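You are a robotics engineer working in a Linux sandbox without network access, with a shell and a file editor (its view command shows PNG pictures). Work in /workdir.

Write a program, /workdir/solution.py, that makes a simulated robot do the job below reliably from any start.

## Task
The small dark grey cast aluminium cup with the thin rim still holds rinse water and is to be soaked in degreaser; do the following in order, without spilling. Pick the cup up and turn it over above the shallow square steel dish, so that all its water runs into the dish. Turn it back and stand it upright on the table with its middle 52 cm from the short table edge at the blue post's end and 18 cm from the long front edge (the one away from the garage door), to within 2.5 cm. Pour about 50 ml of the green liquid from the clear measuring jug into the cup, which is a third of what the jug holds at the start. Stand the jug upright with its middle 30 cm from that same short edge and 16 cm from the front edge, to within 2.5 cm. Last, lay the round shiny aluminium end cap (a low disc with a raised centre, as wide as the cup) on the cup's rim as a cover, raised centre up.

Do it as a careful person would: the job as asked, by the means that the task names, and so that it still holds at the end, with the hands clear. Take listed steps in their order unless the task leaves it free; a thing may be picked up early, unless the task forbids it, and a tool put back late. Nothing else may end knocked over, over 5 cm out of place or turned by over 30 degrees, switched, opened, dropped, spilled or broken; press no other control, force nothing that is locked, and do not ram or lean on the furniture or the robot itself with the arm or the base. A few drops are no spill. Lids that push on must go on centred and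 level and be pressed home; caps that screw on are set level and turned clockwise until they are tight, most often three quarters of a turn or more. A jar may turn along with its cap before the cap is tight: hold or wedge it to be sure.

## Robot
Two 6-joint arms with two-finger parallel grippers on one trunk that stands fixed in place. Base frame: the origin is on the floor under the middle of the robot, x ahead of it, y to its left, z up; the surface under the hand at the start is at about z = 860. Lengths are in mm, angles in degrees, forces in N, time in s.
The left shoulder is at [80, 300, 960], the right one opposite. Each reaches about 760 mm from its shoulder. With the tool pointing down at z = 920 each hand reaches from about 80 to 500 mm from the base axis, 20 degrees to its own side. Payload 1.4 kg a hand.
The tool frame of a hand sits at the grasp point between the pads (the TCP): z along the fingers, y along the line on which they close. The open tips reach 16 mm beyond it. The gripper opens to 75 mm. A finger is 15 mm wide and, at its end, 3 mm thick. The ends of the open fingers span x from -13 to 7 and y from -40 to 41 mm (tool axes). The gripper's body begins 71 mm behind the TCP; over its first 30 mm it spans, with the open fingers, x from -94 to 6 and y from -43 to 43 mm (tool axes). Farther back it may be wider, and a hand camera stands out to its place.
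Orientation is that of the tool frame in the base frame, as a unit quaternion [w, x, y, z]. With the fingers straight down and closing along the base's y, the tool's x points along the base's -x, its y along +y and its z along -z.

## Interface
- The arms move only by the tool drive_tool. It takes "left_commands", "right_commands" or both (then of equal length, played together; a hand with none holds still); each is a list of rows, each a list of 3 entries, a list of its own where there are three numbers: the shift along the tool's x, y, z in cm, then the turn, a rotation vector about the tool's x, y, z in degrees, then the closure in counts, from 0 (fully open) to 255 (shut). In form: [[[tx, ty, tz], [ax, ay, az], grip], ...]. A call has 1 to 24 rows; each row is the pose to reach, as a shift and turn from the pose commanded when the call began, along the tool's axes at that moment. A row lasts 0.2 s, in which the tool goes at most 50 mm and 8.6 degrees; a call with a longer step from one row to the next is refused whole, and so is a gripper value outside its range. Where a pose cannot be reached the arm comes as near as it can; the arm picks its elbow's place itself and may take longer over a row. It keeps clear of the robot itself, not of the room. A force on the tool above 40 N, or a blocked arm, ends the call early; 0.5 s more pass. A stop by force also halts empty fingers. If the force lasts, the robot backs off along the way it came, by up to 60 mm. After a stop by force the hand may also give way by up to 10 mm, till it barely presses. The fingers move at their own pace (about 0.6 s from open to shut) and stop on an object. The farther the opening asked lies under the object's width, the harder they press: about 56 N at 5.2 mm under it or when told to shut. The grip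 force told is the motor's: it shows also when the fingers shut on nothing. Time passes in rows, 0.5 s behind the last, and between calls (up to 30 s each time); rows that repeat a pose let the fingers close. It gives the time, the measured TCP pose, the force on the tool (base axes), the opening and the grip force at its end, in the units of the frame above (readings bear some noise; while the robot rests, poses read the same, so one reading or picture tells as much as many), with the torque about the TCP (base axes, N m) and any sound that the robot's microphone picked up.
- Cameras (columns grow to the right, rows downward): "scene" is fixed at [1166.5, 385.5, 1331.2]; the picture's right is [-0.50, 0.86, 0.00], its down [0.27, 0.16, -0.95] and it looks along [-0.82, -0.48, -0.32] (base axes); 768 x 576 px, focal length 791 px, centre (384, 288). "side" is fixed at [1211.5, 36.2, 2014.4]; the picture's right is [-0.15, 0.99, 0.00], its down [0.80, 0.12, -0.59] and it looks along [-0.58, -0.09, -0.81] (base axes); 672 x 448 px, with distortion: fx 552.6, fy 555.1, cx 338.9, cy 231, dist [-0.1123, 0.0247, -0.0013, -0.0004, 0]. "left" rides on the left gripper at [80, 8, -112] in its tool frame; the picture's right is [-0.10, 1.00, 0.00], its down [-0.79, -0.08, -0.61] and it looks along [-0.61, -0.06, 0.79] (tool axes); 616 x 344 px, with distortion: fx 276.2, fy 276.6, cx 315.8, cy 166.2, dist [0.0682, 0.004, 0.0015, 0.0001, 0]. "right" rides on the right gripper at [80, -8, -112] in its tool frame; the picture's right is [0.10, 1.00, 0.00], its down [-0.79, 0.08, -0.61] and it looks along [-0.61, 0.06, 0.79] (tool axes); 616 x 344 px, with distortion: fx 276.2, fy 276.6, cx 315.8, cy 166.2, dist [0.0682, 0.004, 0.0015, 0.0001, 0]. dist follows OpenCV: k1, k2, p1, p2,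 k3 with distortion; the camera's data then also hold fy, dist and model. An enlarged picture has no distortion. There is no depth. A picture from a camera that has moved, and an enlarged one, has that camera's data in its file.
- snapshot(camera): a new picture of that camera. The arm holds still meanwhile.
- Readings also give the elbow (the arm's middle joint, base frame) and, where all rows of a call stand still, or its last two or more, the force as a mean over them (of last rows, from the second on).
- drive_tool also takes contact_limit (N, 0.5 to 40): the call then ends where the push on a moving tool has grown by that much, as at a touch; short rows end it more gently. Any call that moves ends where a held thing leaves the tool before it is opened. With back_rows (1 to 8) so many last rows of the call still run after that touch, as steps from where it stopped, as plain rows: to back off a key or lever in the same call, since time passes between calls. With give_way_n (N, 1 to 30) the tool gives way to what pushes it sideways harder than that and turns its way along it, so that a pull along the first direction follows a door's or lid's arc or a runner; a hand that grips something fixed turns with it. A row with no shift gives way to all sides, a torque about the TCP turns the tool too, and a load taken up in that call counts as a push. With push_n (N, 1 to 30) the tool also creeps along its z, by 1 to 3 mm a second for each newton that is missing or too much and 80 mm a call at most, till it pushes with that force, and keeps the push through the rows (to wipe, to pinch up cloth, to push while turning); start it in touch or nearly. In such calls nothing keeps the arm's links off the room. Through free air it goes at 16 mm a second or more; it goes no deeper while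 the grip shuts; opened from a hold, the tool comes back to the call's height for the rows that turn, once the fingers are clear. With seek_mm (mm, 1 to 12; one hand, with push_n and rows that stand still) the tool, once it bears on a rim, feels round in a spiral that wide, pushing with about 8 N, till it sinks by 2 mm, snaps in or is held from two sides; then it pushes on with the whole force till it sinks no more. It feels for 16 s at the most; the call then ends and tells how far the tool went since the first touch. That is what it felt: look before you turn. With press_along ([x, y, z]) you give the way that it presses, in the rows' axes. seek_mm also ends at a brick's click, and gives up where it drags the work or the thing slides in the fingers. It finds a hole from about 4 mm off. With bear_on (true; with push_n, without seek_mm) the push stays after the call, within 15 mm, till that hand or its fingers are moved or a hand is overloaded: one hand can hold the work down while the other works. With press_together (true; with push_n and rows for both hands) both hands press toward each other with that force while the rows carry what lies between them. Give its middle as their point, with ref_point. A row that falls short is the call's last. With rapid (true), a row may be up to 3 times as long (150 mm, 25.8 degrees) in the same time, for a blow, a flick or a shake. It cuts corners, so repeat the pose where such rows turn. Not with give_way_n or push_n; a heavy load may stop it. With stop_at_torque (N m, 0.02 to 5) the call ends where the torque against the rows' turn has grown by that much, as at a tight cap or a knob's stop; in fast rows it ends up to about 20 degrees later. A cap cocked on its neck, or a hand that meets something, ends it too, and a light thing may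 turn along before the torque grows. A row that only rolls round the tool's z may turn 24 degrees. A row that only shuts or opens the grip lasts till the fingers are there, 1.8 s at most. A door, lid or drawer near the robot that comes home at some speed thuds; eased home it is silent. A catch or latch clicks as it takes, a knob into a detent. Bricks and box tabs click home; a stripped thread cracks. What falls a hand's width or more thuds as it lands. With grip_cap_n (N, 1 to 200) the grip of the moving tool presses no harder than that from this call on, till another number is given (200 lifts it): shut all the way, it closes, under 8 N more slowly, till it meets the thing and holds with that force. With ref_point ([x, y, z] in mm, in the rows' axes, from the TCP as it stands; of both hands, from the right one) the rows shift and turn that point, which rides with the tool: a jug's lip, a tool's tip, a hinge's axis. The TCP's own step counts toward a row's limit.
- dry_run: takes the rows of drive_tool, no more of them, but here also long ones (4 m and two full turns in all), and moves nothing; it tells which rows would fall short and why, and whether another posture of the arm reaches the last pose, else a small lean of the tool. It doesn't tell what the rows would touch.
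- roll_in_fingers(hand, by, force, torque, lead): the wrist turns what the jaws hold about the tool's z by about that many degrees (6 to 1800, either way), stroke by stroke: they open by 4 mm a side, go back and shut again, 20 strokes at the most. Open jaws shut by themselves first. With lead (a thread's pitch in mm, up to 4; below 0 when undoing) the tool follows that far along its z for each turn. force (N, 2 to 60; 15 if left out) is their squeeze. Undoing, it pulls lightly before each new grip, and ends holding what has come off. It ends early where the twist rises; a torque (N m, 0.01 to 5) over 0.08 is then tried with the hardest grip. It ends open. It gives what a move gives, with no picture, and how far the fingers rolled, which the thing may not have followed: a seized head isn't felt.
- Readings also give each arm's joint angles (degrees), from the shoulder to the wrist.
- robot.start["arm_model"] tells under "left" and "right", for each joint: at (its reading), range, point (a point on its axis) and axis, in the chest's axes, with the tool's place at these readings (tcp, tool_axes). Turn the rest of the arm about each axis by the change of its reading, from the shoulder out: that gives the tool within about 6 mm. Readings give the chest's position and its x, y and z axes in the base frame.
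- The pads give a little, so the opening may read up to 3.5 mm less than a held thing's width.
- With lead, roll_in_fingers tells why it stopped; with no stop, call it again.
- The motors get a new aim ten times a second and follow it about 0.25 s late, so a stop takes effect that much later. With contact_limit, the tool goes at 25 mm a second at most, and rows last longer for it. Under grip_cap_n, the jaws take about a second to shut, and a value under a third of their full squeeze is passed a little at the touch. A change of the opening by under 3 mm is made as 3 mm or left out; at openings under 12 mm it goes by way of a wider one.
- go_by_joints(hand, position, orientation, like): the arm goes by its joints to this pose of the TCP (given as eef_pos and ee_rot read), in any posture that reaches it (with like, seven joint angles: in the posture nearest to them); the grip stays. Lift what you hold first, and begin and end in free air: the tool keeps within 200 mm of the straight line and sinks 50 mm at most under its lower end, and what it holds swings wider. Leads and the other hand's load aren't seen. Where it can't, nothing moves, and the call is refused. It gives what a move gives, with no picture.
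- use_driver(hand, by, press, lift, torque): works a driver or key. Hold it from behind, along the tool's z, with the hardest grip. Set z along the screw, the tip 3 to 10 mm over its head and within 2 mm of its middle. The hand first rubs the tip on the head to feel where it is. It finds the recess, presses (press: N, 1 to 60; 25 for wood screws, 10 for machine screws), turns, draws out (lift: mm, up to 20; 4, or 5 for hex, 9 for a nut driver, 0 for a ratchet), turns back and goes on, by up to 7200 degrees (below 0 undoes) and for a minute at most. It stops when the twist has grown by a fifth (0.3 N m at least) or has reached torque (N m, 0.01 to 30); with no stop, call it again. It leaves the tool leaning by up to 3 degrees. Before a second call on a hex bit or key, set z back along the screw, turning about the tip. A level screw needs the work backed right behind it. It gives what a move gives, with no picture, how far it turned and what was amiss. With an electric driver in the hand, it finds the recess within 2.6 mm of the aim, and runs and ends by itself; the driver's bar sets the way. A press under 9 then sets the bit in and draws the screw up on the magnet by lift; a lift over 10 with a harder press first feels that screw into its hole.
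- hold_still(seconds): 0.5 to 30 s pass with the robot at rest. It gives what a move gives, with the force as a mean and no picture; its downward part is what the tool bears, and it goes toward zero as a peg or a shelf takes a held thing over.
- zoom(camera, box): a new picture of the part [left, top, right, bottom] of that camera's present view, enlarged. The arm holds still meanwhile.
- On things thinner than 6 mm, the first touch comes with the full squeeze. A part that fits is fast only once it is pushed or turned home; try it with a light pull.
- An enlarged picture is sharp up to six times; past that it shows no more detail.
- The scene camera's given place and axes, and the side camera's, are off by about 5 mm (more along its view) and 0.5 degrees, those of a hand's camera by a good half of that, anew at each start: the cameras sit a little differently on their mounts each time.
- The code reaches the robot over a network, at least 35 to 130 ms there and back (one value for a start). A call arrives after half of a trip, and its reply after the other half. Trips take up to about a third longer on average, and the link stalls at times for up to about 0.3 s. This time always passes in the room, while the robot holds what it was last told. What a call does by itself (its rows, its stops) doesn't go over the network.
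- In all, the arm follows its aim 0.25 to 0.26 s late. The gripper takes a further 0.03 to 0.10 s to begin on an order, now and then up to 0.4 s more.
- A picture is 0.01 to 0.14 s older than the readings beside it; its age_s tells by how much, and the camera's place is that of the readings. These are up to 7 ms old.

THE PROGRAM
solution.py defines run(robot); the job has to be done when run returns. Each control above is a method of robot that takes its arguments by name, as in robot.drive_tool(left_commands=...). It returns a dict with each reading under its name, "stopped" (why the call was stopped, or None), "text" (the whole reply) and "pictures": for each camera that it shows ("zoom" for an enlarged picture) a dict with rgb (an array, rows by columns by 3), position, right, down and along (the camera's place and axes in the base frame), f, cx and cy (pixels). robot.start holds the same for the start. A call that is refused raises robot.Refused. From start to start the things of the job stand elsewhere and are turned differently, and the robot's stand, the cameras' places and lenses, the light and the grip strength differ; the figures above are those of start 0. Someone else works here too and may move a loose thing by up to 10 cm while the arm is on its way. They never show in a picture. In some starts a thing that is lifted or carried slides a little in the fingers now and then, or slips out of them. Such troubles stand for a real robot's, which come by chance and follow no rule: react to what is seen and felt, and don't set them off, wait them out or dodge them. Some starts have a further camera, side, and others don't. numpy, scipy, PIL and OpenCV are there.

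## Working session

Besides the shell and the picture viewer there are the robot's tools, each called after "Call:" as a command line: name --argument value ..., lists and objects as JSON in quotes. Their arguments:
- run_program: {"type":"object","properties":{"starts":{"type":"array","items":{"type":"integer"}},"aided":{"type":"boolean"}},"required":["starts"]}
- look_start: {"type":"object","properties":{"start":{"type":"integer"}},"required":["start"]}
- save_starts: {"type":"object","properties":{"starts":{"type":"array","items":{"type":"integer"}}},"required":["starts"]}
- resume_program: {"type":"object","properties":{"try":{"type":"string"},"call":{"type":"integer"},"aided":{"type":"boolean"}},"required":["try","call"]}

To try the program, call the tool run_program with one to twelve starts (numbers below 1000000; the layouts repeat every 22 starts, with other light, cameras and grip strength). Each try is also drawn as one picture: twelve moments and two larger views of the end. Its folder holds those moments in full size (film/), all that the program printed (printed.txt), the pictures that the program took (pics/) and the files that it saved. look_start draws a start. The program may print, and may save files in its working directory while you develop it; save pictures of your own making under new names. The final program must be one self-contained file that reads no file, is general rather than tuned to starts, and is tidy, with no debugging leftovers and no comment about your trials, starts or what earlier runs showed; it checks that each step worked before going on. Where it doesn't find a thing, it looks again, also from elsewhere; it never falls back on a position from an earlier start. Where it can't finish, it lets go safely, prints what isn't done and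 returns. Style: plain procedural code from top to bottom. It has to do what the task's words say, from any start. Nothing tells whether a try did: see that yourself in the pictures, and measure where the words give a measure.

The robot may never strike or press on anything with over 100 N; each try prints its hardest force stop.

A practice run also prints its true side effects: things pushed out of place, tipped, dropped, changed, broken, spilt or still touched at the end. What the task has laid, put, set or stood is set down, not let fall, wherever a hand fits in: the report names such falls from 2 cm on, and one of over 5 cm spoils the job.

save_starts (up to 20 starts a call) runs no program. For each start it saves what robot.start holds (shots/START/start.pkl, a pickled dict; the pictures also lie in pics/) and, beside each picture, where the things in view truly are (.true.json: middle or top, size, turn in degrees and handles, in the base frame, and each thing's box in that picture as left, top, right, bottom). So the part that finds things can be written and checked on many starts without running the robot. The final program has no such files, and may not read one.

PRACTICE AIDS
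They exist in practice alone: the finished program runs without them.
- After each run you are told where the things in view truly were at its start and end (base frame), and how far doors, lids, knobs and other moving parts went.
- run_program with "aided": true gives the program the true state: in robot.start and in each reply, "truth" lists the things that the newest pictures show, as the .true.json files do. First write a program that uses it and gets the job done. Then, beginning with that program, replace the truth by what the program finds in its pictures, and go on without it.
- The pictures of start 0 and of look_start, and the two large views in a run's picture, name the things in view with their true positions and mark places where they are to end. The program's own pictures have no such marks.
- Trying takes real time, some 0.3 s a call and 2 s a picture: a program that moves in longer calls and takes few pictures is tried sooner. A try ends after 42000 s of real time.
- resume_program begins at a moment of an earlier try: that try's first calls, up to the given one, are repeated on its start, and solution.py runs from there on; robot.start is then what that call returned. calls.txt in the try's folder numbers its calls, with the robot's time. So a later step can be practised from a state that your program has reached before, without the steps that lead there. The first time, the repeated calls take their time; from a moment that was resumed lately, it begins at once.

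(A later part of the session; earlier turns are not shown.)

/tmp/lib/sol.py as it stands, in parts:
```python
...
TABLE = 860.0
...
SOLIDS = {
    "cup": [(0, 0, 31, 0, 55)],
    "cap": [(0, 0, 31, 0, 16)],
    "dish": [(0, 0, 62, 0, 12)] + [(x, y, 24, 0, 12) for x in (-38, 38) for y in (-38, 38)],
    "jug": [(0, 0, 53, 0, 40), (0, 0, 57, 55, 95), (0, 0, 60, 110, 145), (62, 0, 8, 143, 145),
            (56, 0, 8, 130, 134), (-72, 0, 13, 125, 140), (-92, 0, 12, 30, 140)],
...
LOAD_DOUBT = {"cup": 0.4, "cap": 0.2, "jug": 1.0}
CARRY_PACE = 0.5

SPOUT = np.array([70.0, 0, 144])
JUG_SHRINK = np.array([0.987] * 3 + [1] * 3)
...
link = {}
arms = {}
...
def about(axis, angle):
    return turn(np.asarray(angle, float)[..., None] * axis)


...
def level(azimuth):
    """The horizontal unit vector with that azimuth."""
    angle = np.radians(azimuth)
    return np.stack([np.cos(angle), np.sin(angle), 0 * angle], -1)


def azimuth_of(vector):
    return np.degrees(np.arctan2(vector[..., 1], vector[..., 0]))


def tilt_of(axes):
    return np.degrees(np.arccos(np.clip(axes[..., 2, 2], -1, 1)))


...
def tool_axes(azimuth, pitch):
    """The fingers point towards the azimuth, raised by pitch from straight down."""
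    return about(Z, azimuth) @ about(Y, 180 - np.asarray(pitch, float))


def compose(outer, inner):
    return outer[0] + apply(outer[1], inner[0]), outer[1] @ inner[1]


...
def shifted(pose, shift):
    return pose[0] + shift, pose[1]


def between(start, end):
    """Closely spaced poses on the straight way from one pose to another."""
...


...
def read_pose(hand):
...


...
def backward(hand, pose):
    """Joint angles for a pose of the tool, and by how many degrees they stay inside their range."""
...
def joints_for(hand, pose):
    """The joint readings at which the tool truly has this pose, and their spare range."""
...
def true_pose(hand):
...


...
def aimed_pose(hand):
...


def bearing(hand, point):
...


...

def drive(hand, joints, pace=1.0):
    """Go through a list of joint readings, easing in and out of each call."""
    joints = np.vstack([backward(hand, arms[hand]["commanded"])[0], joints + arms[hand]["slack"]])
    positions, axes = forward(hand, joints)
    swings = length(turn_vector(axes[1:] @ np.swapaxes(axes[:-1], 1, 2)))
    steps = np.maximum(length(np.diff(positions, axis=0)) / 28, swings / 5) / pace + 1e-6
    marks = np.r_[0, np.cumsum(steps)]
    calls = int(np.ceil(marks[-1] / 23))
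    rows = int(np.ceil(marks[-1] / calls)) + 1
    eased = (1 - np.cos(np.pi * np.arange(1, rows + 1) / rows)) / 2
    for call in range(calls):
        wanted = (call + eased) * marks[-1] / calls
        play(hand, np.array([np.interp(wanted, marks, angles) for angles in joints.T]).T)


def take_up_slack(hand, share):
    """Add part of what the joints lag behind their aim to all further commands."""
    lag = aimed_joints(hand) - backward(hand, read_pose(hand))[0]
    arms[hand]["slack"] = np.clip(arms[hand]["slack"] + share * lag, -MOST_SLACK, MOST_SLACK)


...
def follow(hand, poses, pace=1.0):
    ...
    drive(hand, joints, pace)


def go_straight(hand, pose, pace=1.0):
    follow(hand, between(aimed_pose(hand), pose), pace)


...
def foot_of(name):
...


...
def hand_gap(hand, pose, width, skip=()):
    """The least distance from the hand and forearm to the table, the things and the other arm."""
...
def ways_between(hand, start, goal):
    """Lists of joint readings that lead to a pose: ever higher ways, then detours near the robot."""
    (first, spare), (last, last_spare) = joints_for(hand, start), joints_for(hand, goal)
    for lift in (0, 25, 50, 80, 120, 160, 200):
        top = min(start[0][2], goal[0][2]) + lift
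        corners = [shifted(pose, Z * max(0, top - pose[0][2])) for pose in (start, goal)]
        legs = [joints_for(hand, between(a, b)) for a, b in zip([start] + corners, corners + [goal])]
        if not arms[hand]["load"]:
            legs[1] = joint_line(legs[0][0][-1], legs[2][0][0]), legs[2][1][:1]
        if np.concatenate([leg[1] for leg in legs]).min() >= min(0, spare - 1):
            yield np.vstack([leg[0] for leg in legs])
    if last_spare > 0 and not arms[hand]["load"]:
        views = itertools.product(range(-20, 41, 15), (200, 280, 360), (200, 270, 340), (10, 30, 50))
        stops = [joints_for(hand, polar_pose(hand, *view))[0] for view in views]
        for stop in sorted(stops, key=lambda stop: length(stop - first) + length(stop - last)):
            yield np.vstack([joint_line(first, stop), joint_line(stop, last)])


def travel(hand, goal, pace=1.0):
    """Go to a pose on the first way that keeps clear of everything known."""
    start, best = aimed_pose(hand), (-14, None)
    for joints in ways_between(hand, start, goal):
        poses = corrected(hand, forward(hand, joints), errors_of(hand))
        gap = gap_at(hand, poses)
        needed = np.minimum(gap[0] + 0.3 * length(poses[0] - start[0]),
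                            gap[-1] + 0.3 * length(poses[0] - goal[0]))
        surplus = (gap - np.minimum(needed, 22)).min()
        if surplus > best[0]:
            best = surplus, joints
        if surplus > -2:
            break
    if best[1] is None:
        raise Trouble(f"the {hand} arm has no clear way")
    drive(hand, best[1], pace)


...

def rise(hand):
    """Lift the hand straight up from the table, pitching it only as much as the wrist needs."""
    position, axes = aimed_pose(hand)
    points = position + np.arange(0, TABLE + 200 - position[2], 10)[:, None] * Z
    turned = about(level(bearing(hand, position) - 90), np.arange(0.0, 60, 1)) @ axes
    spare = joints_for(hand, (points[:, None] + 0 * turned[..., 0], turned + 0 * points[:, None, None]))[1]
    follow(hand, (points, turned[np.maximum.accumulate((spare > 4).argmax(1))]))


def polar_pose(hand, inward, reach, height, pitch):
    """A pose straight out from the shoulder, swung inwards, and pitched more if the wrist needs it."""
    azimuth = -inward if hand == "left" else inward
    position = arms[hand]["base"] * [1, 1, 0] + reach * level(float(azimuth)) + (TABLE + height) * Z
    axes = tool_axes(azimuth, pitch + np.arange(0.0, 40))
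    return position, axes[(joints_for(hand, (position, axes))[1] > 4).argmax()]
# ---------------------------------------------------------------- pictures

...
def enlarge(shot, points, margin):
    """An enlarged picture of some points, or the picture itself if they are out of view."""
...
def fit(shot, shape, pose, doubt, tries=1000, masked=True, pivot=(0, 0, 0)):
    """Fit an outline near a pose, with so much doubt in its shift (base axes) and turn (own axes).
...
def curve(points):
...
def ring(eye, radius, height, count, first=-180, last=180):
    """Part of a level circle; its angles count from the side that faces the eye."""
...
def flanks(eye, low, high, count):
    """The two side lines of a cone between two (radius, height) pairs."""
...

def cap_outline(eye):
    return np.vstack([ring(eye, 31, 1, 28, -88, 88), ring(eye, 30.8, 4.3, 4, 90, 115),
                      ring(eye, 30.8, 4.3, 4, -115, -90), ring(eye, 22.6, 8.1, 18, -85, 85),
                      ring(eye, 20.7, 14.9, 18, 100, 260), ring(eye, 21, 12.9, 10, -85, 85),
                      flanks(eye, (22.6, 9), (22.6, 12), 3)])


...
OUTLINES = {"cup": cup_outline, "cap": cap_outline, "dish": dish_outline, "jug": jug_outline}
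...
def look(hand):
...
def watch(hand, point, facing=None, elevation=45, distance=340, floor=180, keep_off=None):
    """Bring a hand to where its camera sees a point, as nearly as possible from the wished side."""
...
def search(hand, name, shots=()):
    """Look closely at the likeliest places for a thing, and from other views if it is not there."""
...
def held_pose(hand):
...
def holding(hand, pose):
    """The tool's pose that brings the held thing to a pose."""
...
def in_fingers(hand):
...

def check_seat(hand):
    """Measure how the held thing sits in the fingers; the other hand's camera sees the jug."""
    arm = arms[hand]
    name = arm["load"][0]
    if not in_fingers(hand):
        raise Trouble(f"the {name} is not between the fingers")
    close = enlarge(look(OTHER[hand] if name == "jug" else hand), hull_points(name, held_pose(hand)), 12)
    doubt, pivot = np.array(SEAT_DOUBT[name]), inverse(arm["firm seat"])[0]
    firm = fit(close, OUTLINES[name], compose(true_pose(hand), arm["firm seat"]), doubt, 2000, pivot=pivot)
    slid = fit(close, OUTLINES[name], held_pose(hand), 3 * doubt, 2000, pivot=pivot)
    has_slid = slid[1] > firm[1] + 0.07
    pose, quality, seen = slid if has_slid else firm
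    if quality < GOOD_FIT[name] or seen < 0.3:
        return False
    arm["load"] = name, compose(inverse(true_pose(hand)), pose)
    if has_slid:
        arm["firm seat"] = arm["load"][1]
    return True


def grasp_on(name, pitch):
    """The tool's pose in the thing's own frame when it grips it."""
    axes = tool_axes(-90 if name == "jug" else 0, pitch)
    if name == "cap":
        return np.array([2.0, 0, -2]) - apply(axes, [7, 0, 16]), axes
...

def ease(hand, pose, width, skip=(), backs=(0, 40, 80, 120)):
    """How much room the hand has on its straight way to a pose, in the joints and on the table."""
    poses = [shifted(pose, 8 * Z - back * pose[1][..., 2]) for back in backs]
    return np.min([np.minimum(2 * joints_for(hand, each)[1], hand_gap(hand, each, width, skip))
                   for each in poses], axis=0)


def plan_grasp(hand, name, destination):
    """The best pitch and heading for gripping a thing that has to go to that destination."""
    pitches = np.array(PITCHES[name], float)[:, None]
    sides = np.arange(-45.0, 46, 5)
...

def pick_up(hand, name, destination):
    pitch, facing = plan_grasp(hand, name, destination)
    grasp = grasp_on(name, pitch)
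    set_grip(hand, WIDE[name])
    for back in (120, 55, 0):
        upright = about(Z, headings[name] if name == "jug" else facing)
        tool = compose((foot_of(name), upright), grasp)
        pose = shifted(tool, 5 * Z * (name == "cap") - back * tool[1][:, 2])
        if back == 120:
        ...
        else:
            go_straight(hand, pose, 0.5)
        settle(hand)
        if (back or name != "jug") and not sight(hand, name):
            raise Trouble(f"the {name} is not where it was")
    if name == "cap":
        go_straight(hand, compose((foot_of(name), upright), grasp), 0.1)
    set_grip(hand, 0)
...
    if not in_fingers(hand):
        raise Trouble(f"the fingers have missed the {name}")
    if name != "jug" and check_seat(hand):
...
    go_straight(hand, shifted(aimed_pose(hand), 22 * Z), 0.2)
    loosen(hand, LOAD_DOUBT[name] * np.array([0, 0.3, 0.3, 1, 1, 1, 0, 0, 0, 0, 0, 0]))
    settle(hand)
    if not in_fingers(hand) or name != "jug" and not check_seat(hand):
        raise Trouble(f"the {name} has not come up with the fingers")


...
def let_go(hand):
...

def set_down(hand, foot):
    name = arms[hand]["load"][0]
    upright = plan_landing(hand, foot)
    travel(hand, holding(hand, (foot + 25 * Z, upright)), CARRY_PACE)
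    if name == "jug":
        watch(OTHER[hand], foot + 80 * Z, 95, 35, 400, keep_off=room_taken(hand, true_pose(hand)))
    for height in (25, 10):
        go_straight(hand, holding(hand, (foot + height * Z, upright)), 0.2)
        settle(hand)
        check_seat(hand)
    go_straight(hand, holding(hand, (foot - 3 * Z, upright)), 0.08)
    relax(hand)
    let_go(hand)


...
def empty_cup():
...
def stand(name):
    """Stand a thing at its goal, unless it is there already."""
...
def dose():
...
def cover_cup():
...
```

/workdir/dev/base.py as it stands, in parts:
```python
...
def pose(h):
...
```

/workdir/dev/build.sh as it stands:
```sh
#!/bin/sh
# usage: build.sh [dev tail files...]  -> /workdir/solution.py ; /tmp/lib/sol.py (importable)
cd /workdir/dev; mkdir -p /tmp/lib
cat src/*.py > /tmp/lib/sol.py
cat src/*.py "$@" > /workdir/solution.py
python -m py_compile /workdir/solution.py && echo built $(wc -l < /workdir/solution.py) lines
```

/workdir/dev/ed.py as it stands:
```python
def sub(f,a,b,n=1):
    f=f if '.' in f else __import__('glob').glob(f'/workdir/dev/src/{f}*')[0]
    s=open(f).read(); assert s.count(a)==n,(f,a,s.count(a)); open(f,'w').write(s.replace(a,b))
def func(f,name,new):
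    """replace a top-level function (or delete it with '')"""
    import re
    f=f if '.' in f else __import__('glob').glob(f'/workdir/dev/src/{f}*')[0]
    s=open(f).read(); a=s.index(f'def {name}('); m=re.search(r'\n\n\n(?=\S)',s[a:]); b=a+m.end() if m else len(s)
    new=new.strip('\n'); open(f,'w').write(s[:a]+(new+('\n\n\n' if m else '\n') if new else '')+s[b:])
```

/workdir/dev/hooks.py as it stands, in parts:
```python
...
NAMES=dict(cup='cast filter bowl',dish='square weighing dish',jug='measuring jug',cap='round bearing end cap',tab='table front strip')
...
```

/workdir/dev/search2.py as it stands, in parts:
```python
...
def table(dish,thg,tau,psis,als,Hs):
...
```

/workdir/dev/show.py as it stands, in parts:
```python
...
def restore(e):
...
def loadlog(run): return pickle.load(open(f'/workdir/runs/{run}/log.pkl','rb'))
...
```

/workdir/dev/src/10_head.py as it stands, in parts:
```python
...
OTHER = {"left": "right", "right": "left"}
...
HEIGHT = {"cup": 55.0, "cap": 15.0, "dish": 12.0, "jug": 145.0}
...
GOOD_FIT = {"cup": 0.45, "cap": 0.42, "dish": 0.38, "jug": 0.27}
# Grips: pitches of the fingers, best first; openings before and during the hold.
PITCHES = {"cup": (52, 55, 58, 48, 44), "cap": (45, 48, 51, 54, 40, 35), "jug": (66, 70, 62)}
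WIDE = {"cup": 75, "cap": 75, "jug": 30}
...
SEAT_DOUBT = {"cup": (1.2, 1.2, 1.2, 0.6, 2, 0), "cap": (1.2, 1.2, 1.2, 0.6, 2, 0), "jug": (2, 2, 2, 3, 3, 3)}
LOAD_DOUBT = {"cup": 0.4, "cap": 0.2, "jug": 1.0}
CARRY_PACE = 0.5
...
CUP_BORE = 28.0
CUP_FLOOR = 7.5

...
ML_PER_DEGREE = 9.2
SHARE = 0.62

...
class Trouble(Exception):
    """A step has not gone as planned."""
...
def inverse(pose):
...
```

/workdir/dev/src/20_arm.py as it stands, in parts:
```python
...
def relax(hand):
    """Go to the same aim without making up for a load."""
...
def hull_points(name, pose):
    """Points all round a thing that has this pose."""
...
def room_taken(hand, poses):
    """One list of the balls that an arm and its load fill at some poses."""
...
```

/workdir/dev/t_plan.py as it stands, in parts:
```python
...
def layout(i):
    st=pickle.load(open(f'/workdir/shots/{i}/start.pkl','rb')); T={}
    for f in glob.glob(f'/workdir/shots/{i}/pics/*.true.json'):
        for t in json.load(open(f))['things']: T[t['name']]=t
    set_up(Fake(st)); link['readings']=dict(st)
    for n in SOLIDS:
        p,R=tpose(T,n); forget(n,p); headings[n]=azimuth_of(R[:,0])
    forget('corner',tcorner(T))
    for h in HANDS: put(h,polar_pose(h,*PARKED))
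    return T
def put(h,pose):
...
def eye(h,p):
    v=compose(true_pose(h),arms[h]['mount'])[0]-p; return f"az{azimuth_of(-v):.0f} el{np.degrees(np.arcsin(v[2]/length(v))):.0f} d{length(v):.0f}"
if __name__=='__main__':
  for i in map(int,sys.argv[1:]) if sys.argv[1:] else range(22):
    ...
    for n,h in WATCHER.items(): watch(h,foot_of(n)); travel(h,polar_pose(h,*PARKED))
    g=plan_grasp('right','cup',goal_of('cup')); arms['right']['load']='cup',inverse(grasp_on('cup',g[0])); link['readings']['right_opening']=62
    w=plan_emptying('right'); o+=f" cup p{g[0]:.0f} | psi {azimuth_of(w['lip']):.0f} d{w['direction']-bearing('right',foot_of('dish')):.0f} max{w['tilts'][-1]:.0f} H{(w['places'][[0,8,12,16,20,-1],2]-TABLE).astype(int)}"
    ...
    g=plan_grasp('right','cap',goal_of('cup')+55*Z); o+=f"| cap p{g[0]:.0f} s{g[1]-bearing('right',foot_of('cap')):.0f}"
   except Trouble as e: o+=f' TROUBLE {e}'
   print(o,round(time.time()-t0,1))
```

```bash
cd /workdir/dev; python - <<'E'
from ed import *
func('20','go_straight','''
def pitched(hand, pose, most):
    """Poses pitched up round the TCP by as little as gives the joints room, but at most so far."""
    leans = np.arange(0, most, 0.5)
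    position = pose[0][..., None, :]
    turned = about(level(bearing(hand, position) - 90), leans) @ pose[1][..., None, :, :]
    best = (np.minimum(joints_for(hand, (position, turned))[1], 6) - 0.1 * leans).argmax(-1)
    return pose[0], np.take_along_axis(turned, best[..., None, None, None], -3)[..., 0, :, :]


def go_straight(hand, pose, pace=1.0):
    follow(hand, pitched(hand, between(aimed_pose(hand), pose), MOST_LEAN), pace)
''')
sub('20','''        legs = [joints_for(hand, between(a, b)) for a, b in zip([start] + corners, corners + [goal])]
''','''        legs = [joints_for(hand, pitched(hand, between(a, b), MOST_LEAN))
                for a, b in zip([start] + corners, corners + [goal])]
''')
sub('20','''    start, best = aimed_pose(hand), (-14, None)
''','''    start, goal, best = aimed_pose(hand), pitched(hand, goal, MOST_LEAN), (-14, None)
''')
func('20','rise','''
def rise(hand):
    """Lift the hand straight up, to well above the things."""
    start = aimed_pose(hand)
    if start[0][2] < TABLE + 180:
        follow(hand, pitched(hand, between(start, shifted(start, (TABLE + 190 - start[0][2]) * Z)), 60))
''')
func('20','polar_pose','''
def polar_pose(hand, inward, reach, height, pitch):
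    """A pose straight out from the shoulder, swung inwards."""
    azimuth = -inward if hand == "left" else inward
    position = arms[hand]["base"] * [1, 1, 0] + reach * level(float(azimuth)) + (TABLE + height) * Z
    return pitched(hand, (position, tool_axes(azimuth, pitch)), 40)
''')
sub('10','CARRY_PACE = 0.5\n','CARRY_PACE = 0.5\nMOST_LEAN = 14\n')
func('30','cap_outline','''
def rounded_edge(eye, radius, height, bend, count, first, last):
    """The outer contour of a level ring that has that outer radius and a round section."""
    outward = level(azimuth_of(eye) + np.linspace(first, last, count))
    out, up = outward @ eye - (radius - bend), eye[2] - height
    slope = (np.arctan2(up, out) - np.arccos(np.minimum(bend / np.hypot(out, up), 1)))[:, None]
    return curve((radius - bend + bend * np.cos(slope)) * outward + (height + bend * np.sin(slope)) * Z)


def cap_outline(eye):
    return np.vstack([rounded_edge(eye, 31, 4, 3.8, 44, -112, 112), rounded_edge(eye, 22.3, 13.4, 1.8, 26, 85, 275),
                      ring(eye, 23, 8.2, 20, -85, 85), flanks(eye, (22.3, 9.5), (22.3, 12), 3)])
''')
E
./build.sh; cat > t_all.py <<'E'
"""whole job offline with a perfect robot and perfect sight"""
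from t_plan import *
import t_plan
class R:
    Refused=KeyError
    def hold_still(s,**k): pass
W={}
def fsend(h,poses,**o):
    j,sp=backward(h,poses); W['spare']=min(W.get('spare',99),sp.min()); put(h,(poses[0][-1],poses[1][-1]))
    if arms[h]['load']: W['lean']=max(W.get('lean',0),0 if arms[h]['way'] else tilt_of(compose(poses,arms[h]['load'][1])[1]).max())
def fgrip(h,w):
    link['readings'][h+'_opening']=w or (62 if h=='right' else 10)
    if w==0: W['o']+=f" grip(sp{backward(h,read_pose(h))[1]:.0f} p{180-tilt_of(read_pose(h)[1]):.0f} gap{hand_gap(h,true_pose(h),75,tuple(SOLIDS)):.0f})"
def flet(h):
    W['o']+=f" {arms[h]['load'][0]}(lean{tilt_of(held_pose(h)[1]):.0f} sp{backward(h,read_pose(h))[1]:.0f})"; _let(h)
import importlib; _let=sol.let_go
src=open('/tmp/lib/sol.py').read(); exec(src[src.index('def drive('):src.index('def take_up_slack')],sol.__dict__)
sol.send=fsend; sol.set_grip=fgrip; sol.let_go=flet; sol.sight=lambda *a,**k:True; sol.check_seat=lambda h:True; sol.measure_liquid=lambda h:50
if __name__=='__main__':
  for i in map(int,sys.argv[1:]):
    layout(i); link['robot']=R(); W.clear(); W['o']=f"{i} corner{foot_of('corner')[:2].astype(int)}"; t0=time.time()
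    try: empty_cup(); stand('cup'); dose(); stand('jug'); cover_cup()
    except Trouble as e: W['o']+=f' TROUBLE {e}'
    print(W['o'],f"spare{W['spare']:.0f} lean{W['lean']:.0f} t{time.time()-t0:.0f}",flush=True)
E
(python t_all.py $(seq 0 10) > /tmp/p1.txt 2>&1 &  python t_all.py $(seq 11 21) > /tmp/p2.txt 2>&1; wait); cat /tmp/p1.txt /tmp/p2.txt
```

```text
built 1534 lines
0 corner[390 470] grip(sp42 p52 gap22) cup(lean0 sp64) grip(sp55 p66 gap24) jug(lean0 sp60) grip(sp48 p45 gap-0) cap(lean0 sp53) spare6 lean0 t11
1 corner[390 570] grip(sp20 p52 gap22) cup(lean0 sp45) grip(sp58 p66 gap24) jug(lean0 sp55) grip(sp67 p45 gap-0) cap(lean0 sp28) spare6 lean0 t12
2 corner[390 520] grip(sp72 p52 gap22) cup(lean0 sp57) grip(sp70 p66 gap24) jug(lean0 sp60) grip(sp61 p45 gap-0) cap(lean0 sp43) spare6 lean0 t11
3 corner[340 520] grip(sp59 p52 gap22) cup(lean0 sp72) grip(sp39 p66 gap24) jug(lean0 sp49) grip(sp61 p45 gap-0) cap(lean0 sp60) spare6 lean0 t12
4 corner[340 570] grip(sp72 p52 gap22) cup(lean0 sp62) grip(sp64 p66 gap24) jug(lean0 sp43) grip(sp54 p45 gap-0) cap(lean0 sp49) spare6 lean0 t12
5 corner[390 520] grip(sp65 p52 gap22) cup(lean0 sp57) grip(sp56 p66 gap24) jug(lean0 sp60) grip(sp56 p45 gap-0) cap(lean0 sp43) spare6 lean0 t12
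6 corner[440 570] grip(sp59 p52 gap22) cup(lean0 sp21) grip(sp62 p66 gap24) jug(lean0 sp68) grip(sp16 p51 gap-0) cap(lean0 sp17) spare6 lean3 t11
7 corner[390 570] grip(sp23 p52 gap22) cup(lean0 sp45) grip(sp48 p66 gap24) jug(lean0 sp55) grip(sp32 p45 gap-0) cap(lean0 sp28) spare6 lean0 t11
8 corner[340 520] grip(sp70 p52 gap22) cup(lean0 sp72) grip(sp35 p66 gap24) jug(lean0 sp49) grip(sp61 p45 gap-0) cap(lean0 sp60) spare6 lean0 t12
9 corner[390 470] grip(sp70 p52 gap22) cup(lean0 sp66) grip(sp61 p66 gap24) jug(lean0 sp60) grip(sp48 p45 gap-0) cap(lean0 sp53) spare5 lean0 t11
10 corner[390 520] grip(sp52 p52 gap22) cup(lean0 sp57) grip(sp50 p66 gap24) jug(lean0 sp60) grip(sp73 p45 gap-0) cap(lean0 sp43) spare6 lean0 t11
11 corner[390 470] grip(sp53 p52 gap22) cup(lean0 sp66) grip(sp55 p66 gap24) jug(lean0 sp60) grip(sp60 p45 gap-0) cap(lean0 sp53) spare6 lean0 t12
12 corner[440 570] grip(sp57 p52 gap22) cup(lean0 sp21) grip(sp55 p66 gap24) jug(lean0 sp68) grip(sp17 p51 gap-0) cap(lean0 sp18) spare6 lean3 t11
13 corner[390 570] grip(sp64 p52 gap22) cup(lean0 sp45) grip(sp62 p66 gap24) jug(lean0 sp55) grip(sp32 p45 gap-0) cap(lean0 sp28) spare6 lean0 t11
14 corner[440 570] grip(sp58 p52 gap22) cup(lean0 sp21) grip(sp59 p66 gap24) jug(lean0 sp68) grip(sp10 p51 gap-0) cap(lean0 sp17) spare6 lean4 t12
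15 corner[390 470] grip(sp69 p52 gap22) cup(lean0 sp66) grip(sp62 p66 gap24) jug(lean0 sp60) grip(sp48 p45 gap-0) cap(lean0 sp53) spare6 lean0 t12
16 corner[490 520] grip(sp74 p55 gap15) cup(lean0 sp14) grip(sp72 p66 gap24) jug(lean0 sp63) grip(sp39 p54 gap-6) cap(lean0 sp12) spare6 lean2 t13
17 corner[440 470] grip(sp67 p52 gap22) cup(lean0 sp48) grip(sp57 p66 gap24) jug(lean0 sp63) grip(sp57 p45 gap-0) cap(lean0 sp32) spare6 lean0 t12
18 corner[340 570] grip(sp69 p52 gap22) cup(lean0 sp62) grip(sp62 p66 gap24) jug(lean0 sp43) grip(sp68 p45 gap-0) cap(lean0 sp49) spare6 lean0 t11
19 corner[440 520] grip(sp54 p52 gap22) cup(lean0 sp37) grip(sp62 p66 gap24) jug(lean0 sp68) grip(sp20 p48 gap-0) cap(lean0 sp27) spare6 lean2 t12
20 corner[390 470] grip(sp38 p55 gap15) cup(lean0 sp47) grip(sp50 p66 gap24) jug(lean0 sp60) grip(sp48 p45 gap-0) cap(lean0 sp53) spare6 lean0 t11
21 corner[390 520] grip(sp53 p52 gap22) cup(lean0 sp57) grip(sp54 p66 gap24) jug(lean0 sp60) grip(sp64 p45 gap-0) cap(lean0 sp43) spare4 lean0 t11
```

```bash
cd /workdir/dev; for r in 009_start2 010_start2 011_start3 011_start13 012_start3 012_start6; do python - $r <<'E'
import sys
from show import *
L=loadlog(sys.argv[1])['log']
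print(sys.argv[1],[(i,e['tag'][-22:]) for i,e in enumerate(L) if e['shot'].get('hand')=='left' and e['state']['arms']['left']['load']][:8])
E
done
```

```text
009_start2 [(33, 'check_seat/look/shoot'), (34, 'check_seat/look/shoot'), (35, 'check_seat/look/shoot'), (36, 'run/look/shoot'), (38, 'run/look/shoot'), (40, 'run/look/shoot'), (42, 'run/look/shoot'), (44, 'run/look/shoot')]
010_start2 [(6, 'run/look/shoot'), (7, 'run/look/shoot'), (8, 'run/look/shoot')]
011_start3 []
011_start13 []
012_start3 []
012_start6 []
```

```bash
cd /workdir/dev; python show.py 009_start2 2 800 33 34 010_start2:6 015_start1:47
```

```text
(no output)
```

View /tmp/a.png

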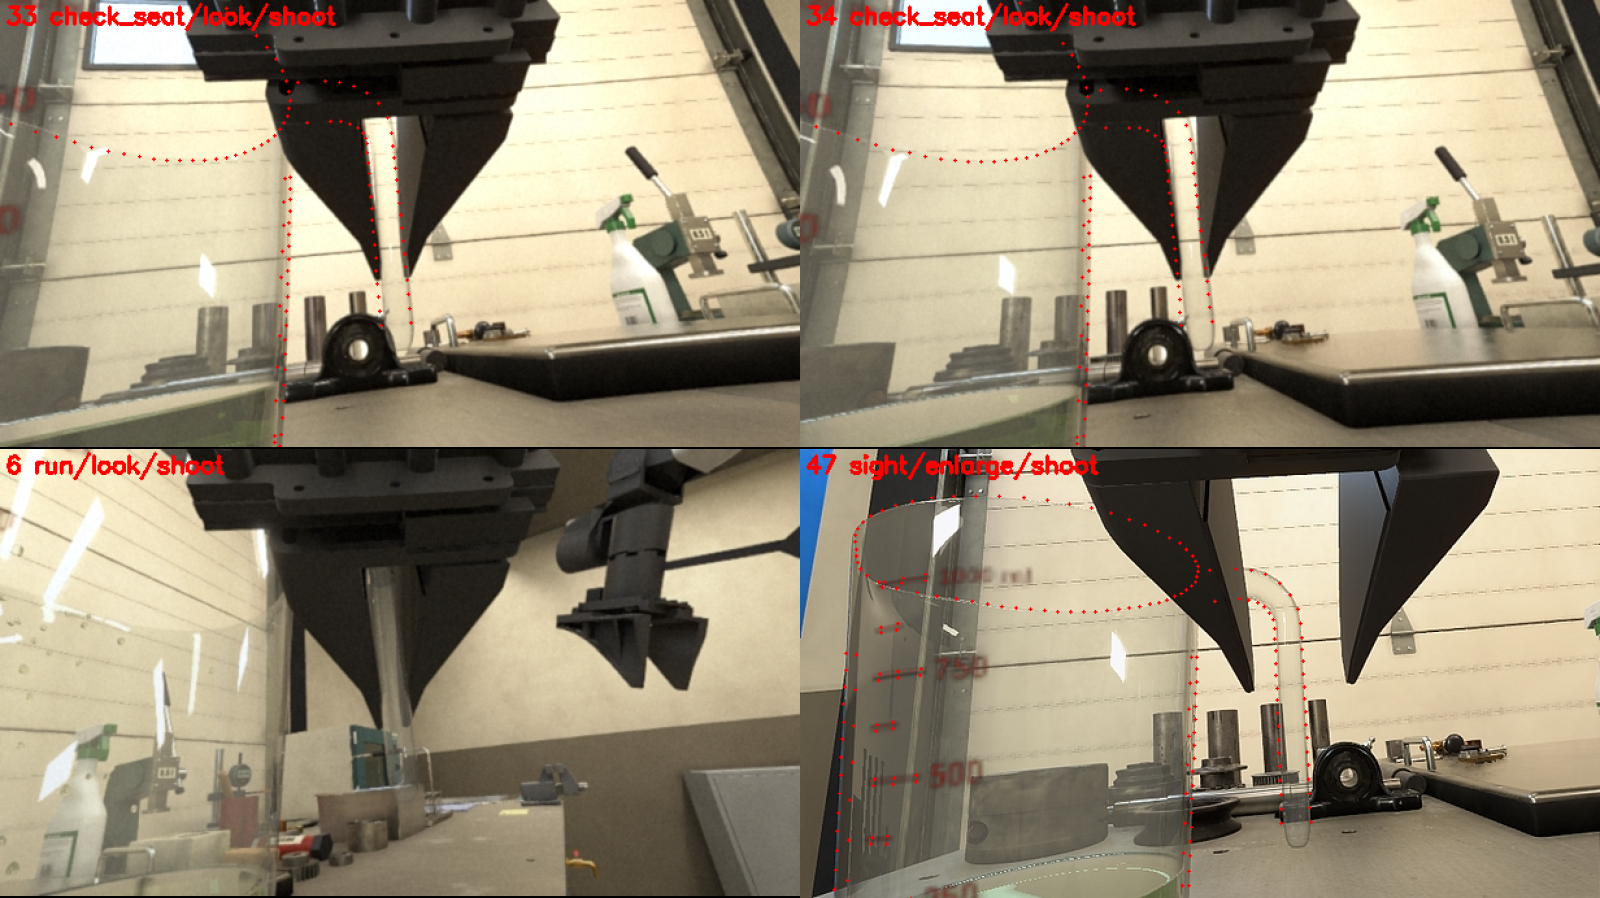

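```bash
cd /workdir/dev; python - <<'E'
from ed import *
func('50','check_seat','''
def check_seat(hand):
    """Measure how the held thing sits in the fingers, and tell whether it is still held well.

    The jug is seen by the other hand's camera.
    """
    arm = arms[hand]
    name = arm["load"][0]
    if not in_fingers(hand):
        raise Trouble(f"the {name} is not between the fingers")
    shot, outline, doubt = look(OTHER[hand] if name == "jug" else hand), OUTLINES[name], np.array(SEAT_DOUBT[name])
    firm, pivot = compose(true_pose(hand), arm["firm seat"]), inverse(arm["firm seat"])[0]
    slid = fit(shot, outline, shifted(held_pose(hand), -8 * Z), 3 * doubt + [0, 0, 8, 0, 0, 0], 2000, pivot=pivot)[0]
    close = enlarge(shot, np.vstack([hull_points(name, firm), hull_points(name, slid)]), 12)
    firm, slid = (fit(close, outline, pose, doubt, 2000, pivot=pivot) for pose in (firm, slid))
    has_slid = slid[1] > firm[1] + 0.07
    pose, quality, seen = slid if has_slid else firm
    if quality < GOOD_FIT[name] or seen < 0.3:
        return False
    arm["load"] = name, compose(inverse(true_pose(hand)), pose)
    if has_slid:
        arm["firm seat"] = arm["load"][1]
    return abs(inverse(arm["load"][1])[0][2] - arm["grip height"]) < MOST_SLIDE[name]
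''')
func('50','ease','''
def ease(hand, pose, width, skip=(), backs=(0, 40, 80, 120)):
    """How much room the hand has on its straight way to a pose, in the joints and on the table."""
    rooms = []
    for back in backs:
        near = pitched(hand, shifted(pose, 8 * Z - back * pose[1][..., 2]), MOST_LEAN)
        room = np.minimum(2 * joints_for(hand, near)[1], hand_gap(hand, near, width, skip))
        rooms.append(room - np.abs(tilt_of(near[1]) - tilt_of(pose[1])))
    return np.min(rooms, axis=0)
''')
sub('50','''    arms[hand]["firm seat"] = compose(inverse(true_pose(hand)), (foot_of(name), upright))
    arms[hand]["load"] = name, arms[hand]["firm seat"]
    if not in_fingers(hand):
        raise Trouble(f"the fingers have missed the {name}")
    if name != "jug" and check_seat(hand):
        arms[hand]["firm seat"] = arms[hand]["load"][1]
''','''    seat = compose(inverse(true_pose(hand)), (foot_of(name), upright))
    arms[hand].update({"load": (name, seat), "firm seat": seat, "grip height": grasp[0][2]})
    if not in_fingers(hand):
        raise Trouble(f"the fingers have missed the {name}")
    if name == "jug":
        watch_jug(foot_of(name))
    elif check_seat(hand):
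        arms[hand]["firm seat"] = arms[hand]["load"][1]
''')
sub('50','''    if not in_fingers(hand) or name != "jug" and not check_seat(hand):
        raise Trouble(f"the {name} has not come up with the fingers")
''','''    if not check_seat(hand):
        lower(hand, (foot_of(name), upright))
        raise Trouble(f"the {name} has not come up well with the fingers")
''')
sub('50','''def pick_up(''','''def watch_jug(foot):
    watch("right", foot + 80 * Z, 95, 35, 400, keep_off=room_taken("left", true_pose("left")))


def pick_up(''')
sub('50','''        watch(OTHER[hand], foot + 80 * Z, 95, 35, 400, keep_off=room_taken(hand, true_pose(hand)))
''','''        watch_jug(foot)
''')
sub('50','''    go_straight(hand, holding(hand, (foot - 3 * Z, upright)), 0.08)
    relax(hand)
    let_go(hand)
''','''    lower(hand, (foot, upright))
''')
sub('50','''def set_down(''','''def lower(hand, pose):
    go_straight(hand, holding(hand, shifted(pose, -3 * Z)), 0.08)
    relax(hand)
    let_go(hand)


def set_down(''')
sub('10','"cap": (45, 48, 51, 54, 40, 35)','"cap": (45, 48, 50, 40, 35)')
sub('10','LOAD_DOUBT =','MOST_SLIDE = {"cup": 10, "cap": 6, "jug": 18}\nLOAD_DOUBT =')
E
./build.sh; cat > t_seat.py <<'E'
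"""replay check_seat on logged pictures; print the seat (thing's foot in the tool frame)"""
from show import *
want=sys.argv[1]
for run in sys.argv[2:]:
    L=loadlog(run)['log']; prev=None
    for i,e in enumerate(L[:-1]):
        if 'check_seat/look' not in e['tag']: continue
        k=restore(e); h='left' if arms['left']['load'] else 'right'; a=arms[h]
        if a['load'][0]!=want: continue
        if prev is None: a['firm seat']=a.get('firm seat',a.get('first seat',a['load'][1])); a['grip height']=inverse(a['load'][1])[0][2]
        else: a.update(prev)
        mine=dict(a); c=restore(L[i+1]); arms[h].update({x:mine[x] for x in('load','firm seat','grip height')}); a=arms[h]
        sol.look=lambda h:k; sol.enlarge=lambda *x:c; Q=[]
        sol.fit=lambda *x,**y:(lambda r:(Q.append(r[1]),r)[1])(fit(*x,**y))
        ok=check_seat(h)
        if prev is None: a['firm seat']=a['load'][1]
        prev={x:a[x] for x in('load','firm seat','grip height')}; p=held_pose(h); T=L[i+1]['state']['truth'].get(NAMES[want])
        print(run,i+1,ok,'q',np.round(Q,2),'seat',a['load'][1][0].round(1),'tilt',tilt_of(p[1]).round(1),T and (T.get('tilt'),(p[0]+p[1]@[-15*(want=='jug'),0,HEIGHT[want]/2]-T['centre']).round()))
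E
python t_seat.py cap 015_start{0,1,7,12} 013_start7 > /tmp/p1.txt & python t_seat.py cup 015_start{6,1,12} > /tmp/p2.txt; wait; cat /tmp/p1.txt /tmp/p2.txt
```

```text
built 1553 lines
015_start0 84 True q [0.65 0.7  0.72] seat [ 5.8 -0.5 13.5] tilt 0.9 (0, array([-1.,  1., -1.]))
015_start0 86 True q [0.5  0.61 0.61] seat [ 5.  -0.5 14.9] tilt 1.1 (0, array([ 1.,  3., -1.]))
015_start0 88 True q [0.58 0.6  0.59] seat [ 5.6 -0.4 14.2] tilt 1.0 (1, array([-0.,  3., -1.]))
015_start0 92 True q [0.49 0.59 0.49] seat [ 4.3 -0.5 15.9] tilt 0.3 (1, array([ 0.,  4., -2.]))
015_start1 84 True q [0.64 0.67 0.72] seat [ 9.1 -0.5 14.3] tilt 0.4 (0, array([-2.,  1., -1.]))
015_start1 86 True q [0.51 0.63 0.64] seat [ 7.3 -1.4 17.3] tilt 1.2 (0, array([ 2.,  1., -1.]))
015_start1 88 True q [0.51 0.57 0.58] seat [ 8.7  0.1 16.6] tilt 1.7 (2, array([-2.,  2.,  3.]))
015_start1 92 True q [0.58 0.65 0.66] seat [ 6.7 -1.1 17.2] tilt 1.5 (3, array([ 2.,  2., -0.]))
015_start7 84 True q [0.59 0.65 0.63] seat [12.  -0.6 13.6] tilt 0.6 (0, array([-2., -0., -1.]))
015_start7 86 True q [0.43 0.57 0.58] seat [10.9 -0.6 15.1] tilt 0.8 (1, array([-0.,  1.,  0.]))
015_start7 88 True q [0.48 0.59 0.59] seat [10.9 -0.7 14.9] tilt 0.8 (0, array([ 0.,  1., -0.]))
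015_start7 92 True q [0.49 0.66 0.66] seat [10.2 -0.6 15.9] tilt 1.1 (1, array([ 2.,  0., -2.]))
015_start12 86 True q [0.61 0.7  0.7 ] seat [ 6.7 -0.7 14.9] tilt 1.8 (0, array([ 3.,  3., -1.]))
015_start12 88 True q [0.33 0.66 0.38] seat [ 2.2  0.6 15.2] tilt 1.3 (1, array([ 4.,  5., -2.]))
013_start7 102 True q [0.57 0.67 0.68] seat [ 7.5 -0.9 13.3] tilt 0.7 (0, array([ 3., -2., -1.]))
013_start7 104 True q [0.47 0.57 0.58] seat [ 6.9 -0.9 15. ] tilt 0.9 (0, array([ 3., -2., -1.]))
013_start7 106 True q [0.54 0.58 0.58] seat [ 7.1 -0.4 13.6] tilt 1.3 (1, array([ 2., -2., -2.]))
013_start7 110 True q [0.5  0.65 0.65] seat [ 5.7 -0.2 15.9] tilt 0.8 (1, array([ 5., -1., -1.]))
015_start6 25 True q [0.8  0.83 0.83] seat [30.6 -1.7 18.8] tilt 1.3 (0, array([ 1., -0., -0.]))
015_start6 27 False q [0.72 0.35 0.76] seat [50.7  2.  35.9] tilt 4.9 (3, array([2., 2., 0.]))
015_start1 23 True q [0.67 0.76 0.76] seat [28.8 -0.9 19.5] tilt 1.0 (0, array([-1.,  1., -0.]))
015_start1 25 True q [0.73 0.77 0.78] seat [28.9 -1.5 19.7] tilt 0.9 (0, array([-6.,  1.,  2.]))
015_start1 29 True q [0.67 0.71 0.7 ] seat [29.7 -1.5 18.9] tilt 2.4 (0, array([-2., -1., -3.]))
015_start1 31 True q [0.8  0.82 0.82] seat [28.  -1.2 19.5] tilt 3.4 (3, array([ 2.,  0., -1.]))
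015_start1 33 True q [0.66 0.72 0.67] seat [28.5 -1.5 19.2] tilt 0.4 (1, array([ 2.,  1., -1.]))
015_start12 25 True q [0.82 0.83 0.81] seat [30.1 -1.1 20.2] tilt 0.3 (0, array([ 2., -0., -1.]))
015_start12 27 True q [0.83 0.82 0.82] seat [31.1 -1.9 19.6] tilt 1.1 (0, array([ 2., -2.,  1.]))
015_start12 31 True q [0.7  0.72 0.72] seat [30.4 -1.6 19.3] tilt 1.3 (0, array([-2., -1.,  1.]))
015_start12 33 True q [0.75 0.78 0.78] seat [30.7 -1.8 19.9] tilt 0.8 (0, array([2., 2., 1.]))
015_start12 35 True q [0.66 0.67 0.68] seat [28.1 -1.2 22.1] tilt 1.2 (1, array([6., 3., 1.]))
```

```bash
cd /workdir/dev; for s in 0 1 7; do grep 'fit [0-9]* jug' ../runs/015_start$s/dev.txt | awk '{print $4}' | uniq | tr '\n' ' '; echo; done; python t_jl.py 015_start0:{43,70} 015_start1:{43,70} 015_start7:{43,70}
```

```text
9 43 45 47 51 53 55 57 59 64 66 68 70 
9 43 45 47 51 53 55 57 59 64 66 68 70 
9 43 45 47 51 53 55 57 59 64 66 68 70 
```

View /tmp/a.png

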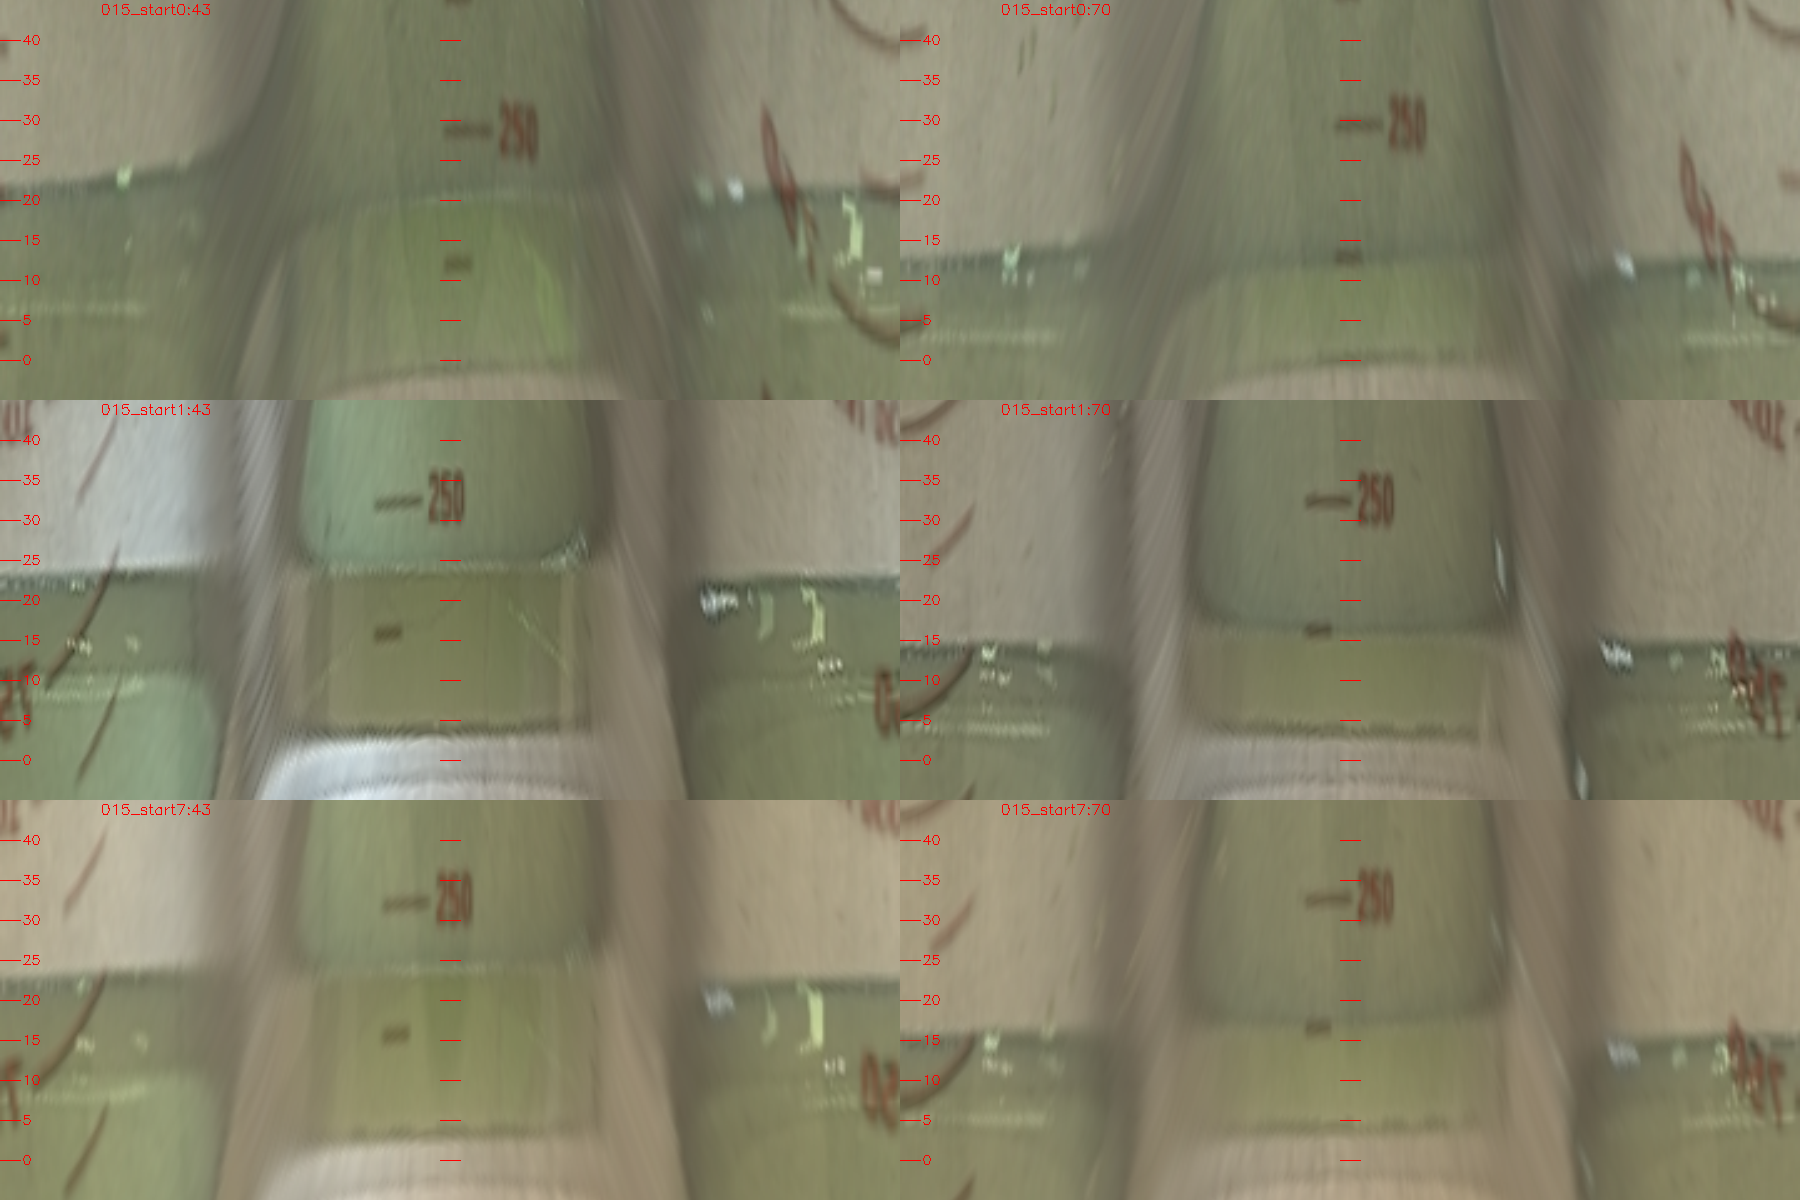

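```bash
cd /workdir/dev; python - <<'E'
from ed import *
sub('10','CUP_FLOOR = 7.5','CUP_FLOOR = 7.0')
sub('10','SHARE = 0.62','SHARE = 0.72')
E
./build.sh hooks.py x7.py; cat > sm.py <<'E'
"""summary of dev logs"""
import sys,glob,re
for d in sorted(sum([glob.glob(f'/workdir/runs/{a}*') for a in sys.argv[1:]],[]),key=lambda s:(s.split('/')[-1][:3],int(s.split('start')[-1]))):
    try: L=open(d+'/dev.txt').read().splitlines()
    except: continue
    print('==',d.split('/')[-1])
    for l in L:
        if re.search('TROUBLE|RECOVER|stopped|heard|MEASURED|brisk',l): print('  ',l[:150])
    print('  ',[l for l in L if 'corner' in l][-1][:150] if any('corner' in l for l in L) else '')
E
```

```text
built 1660 lines
```

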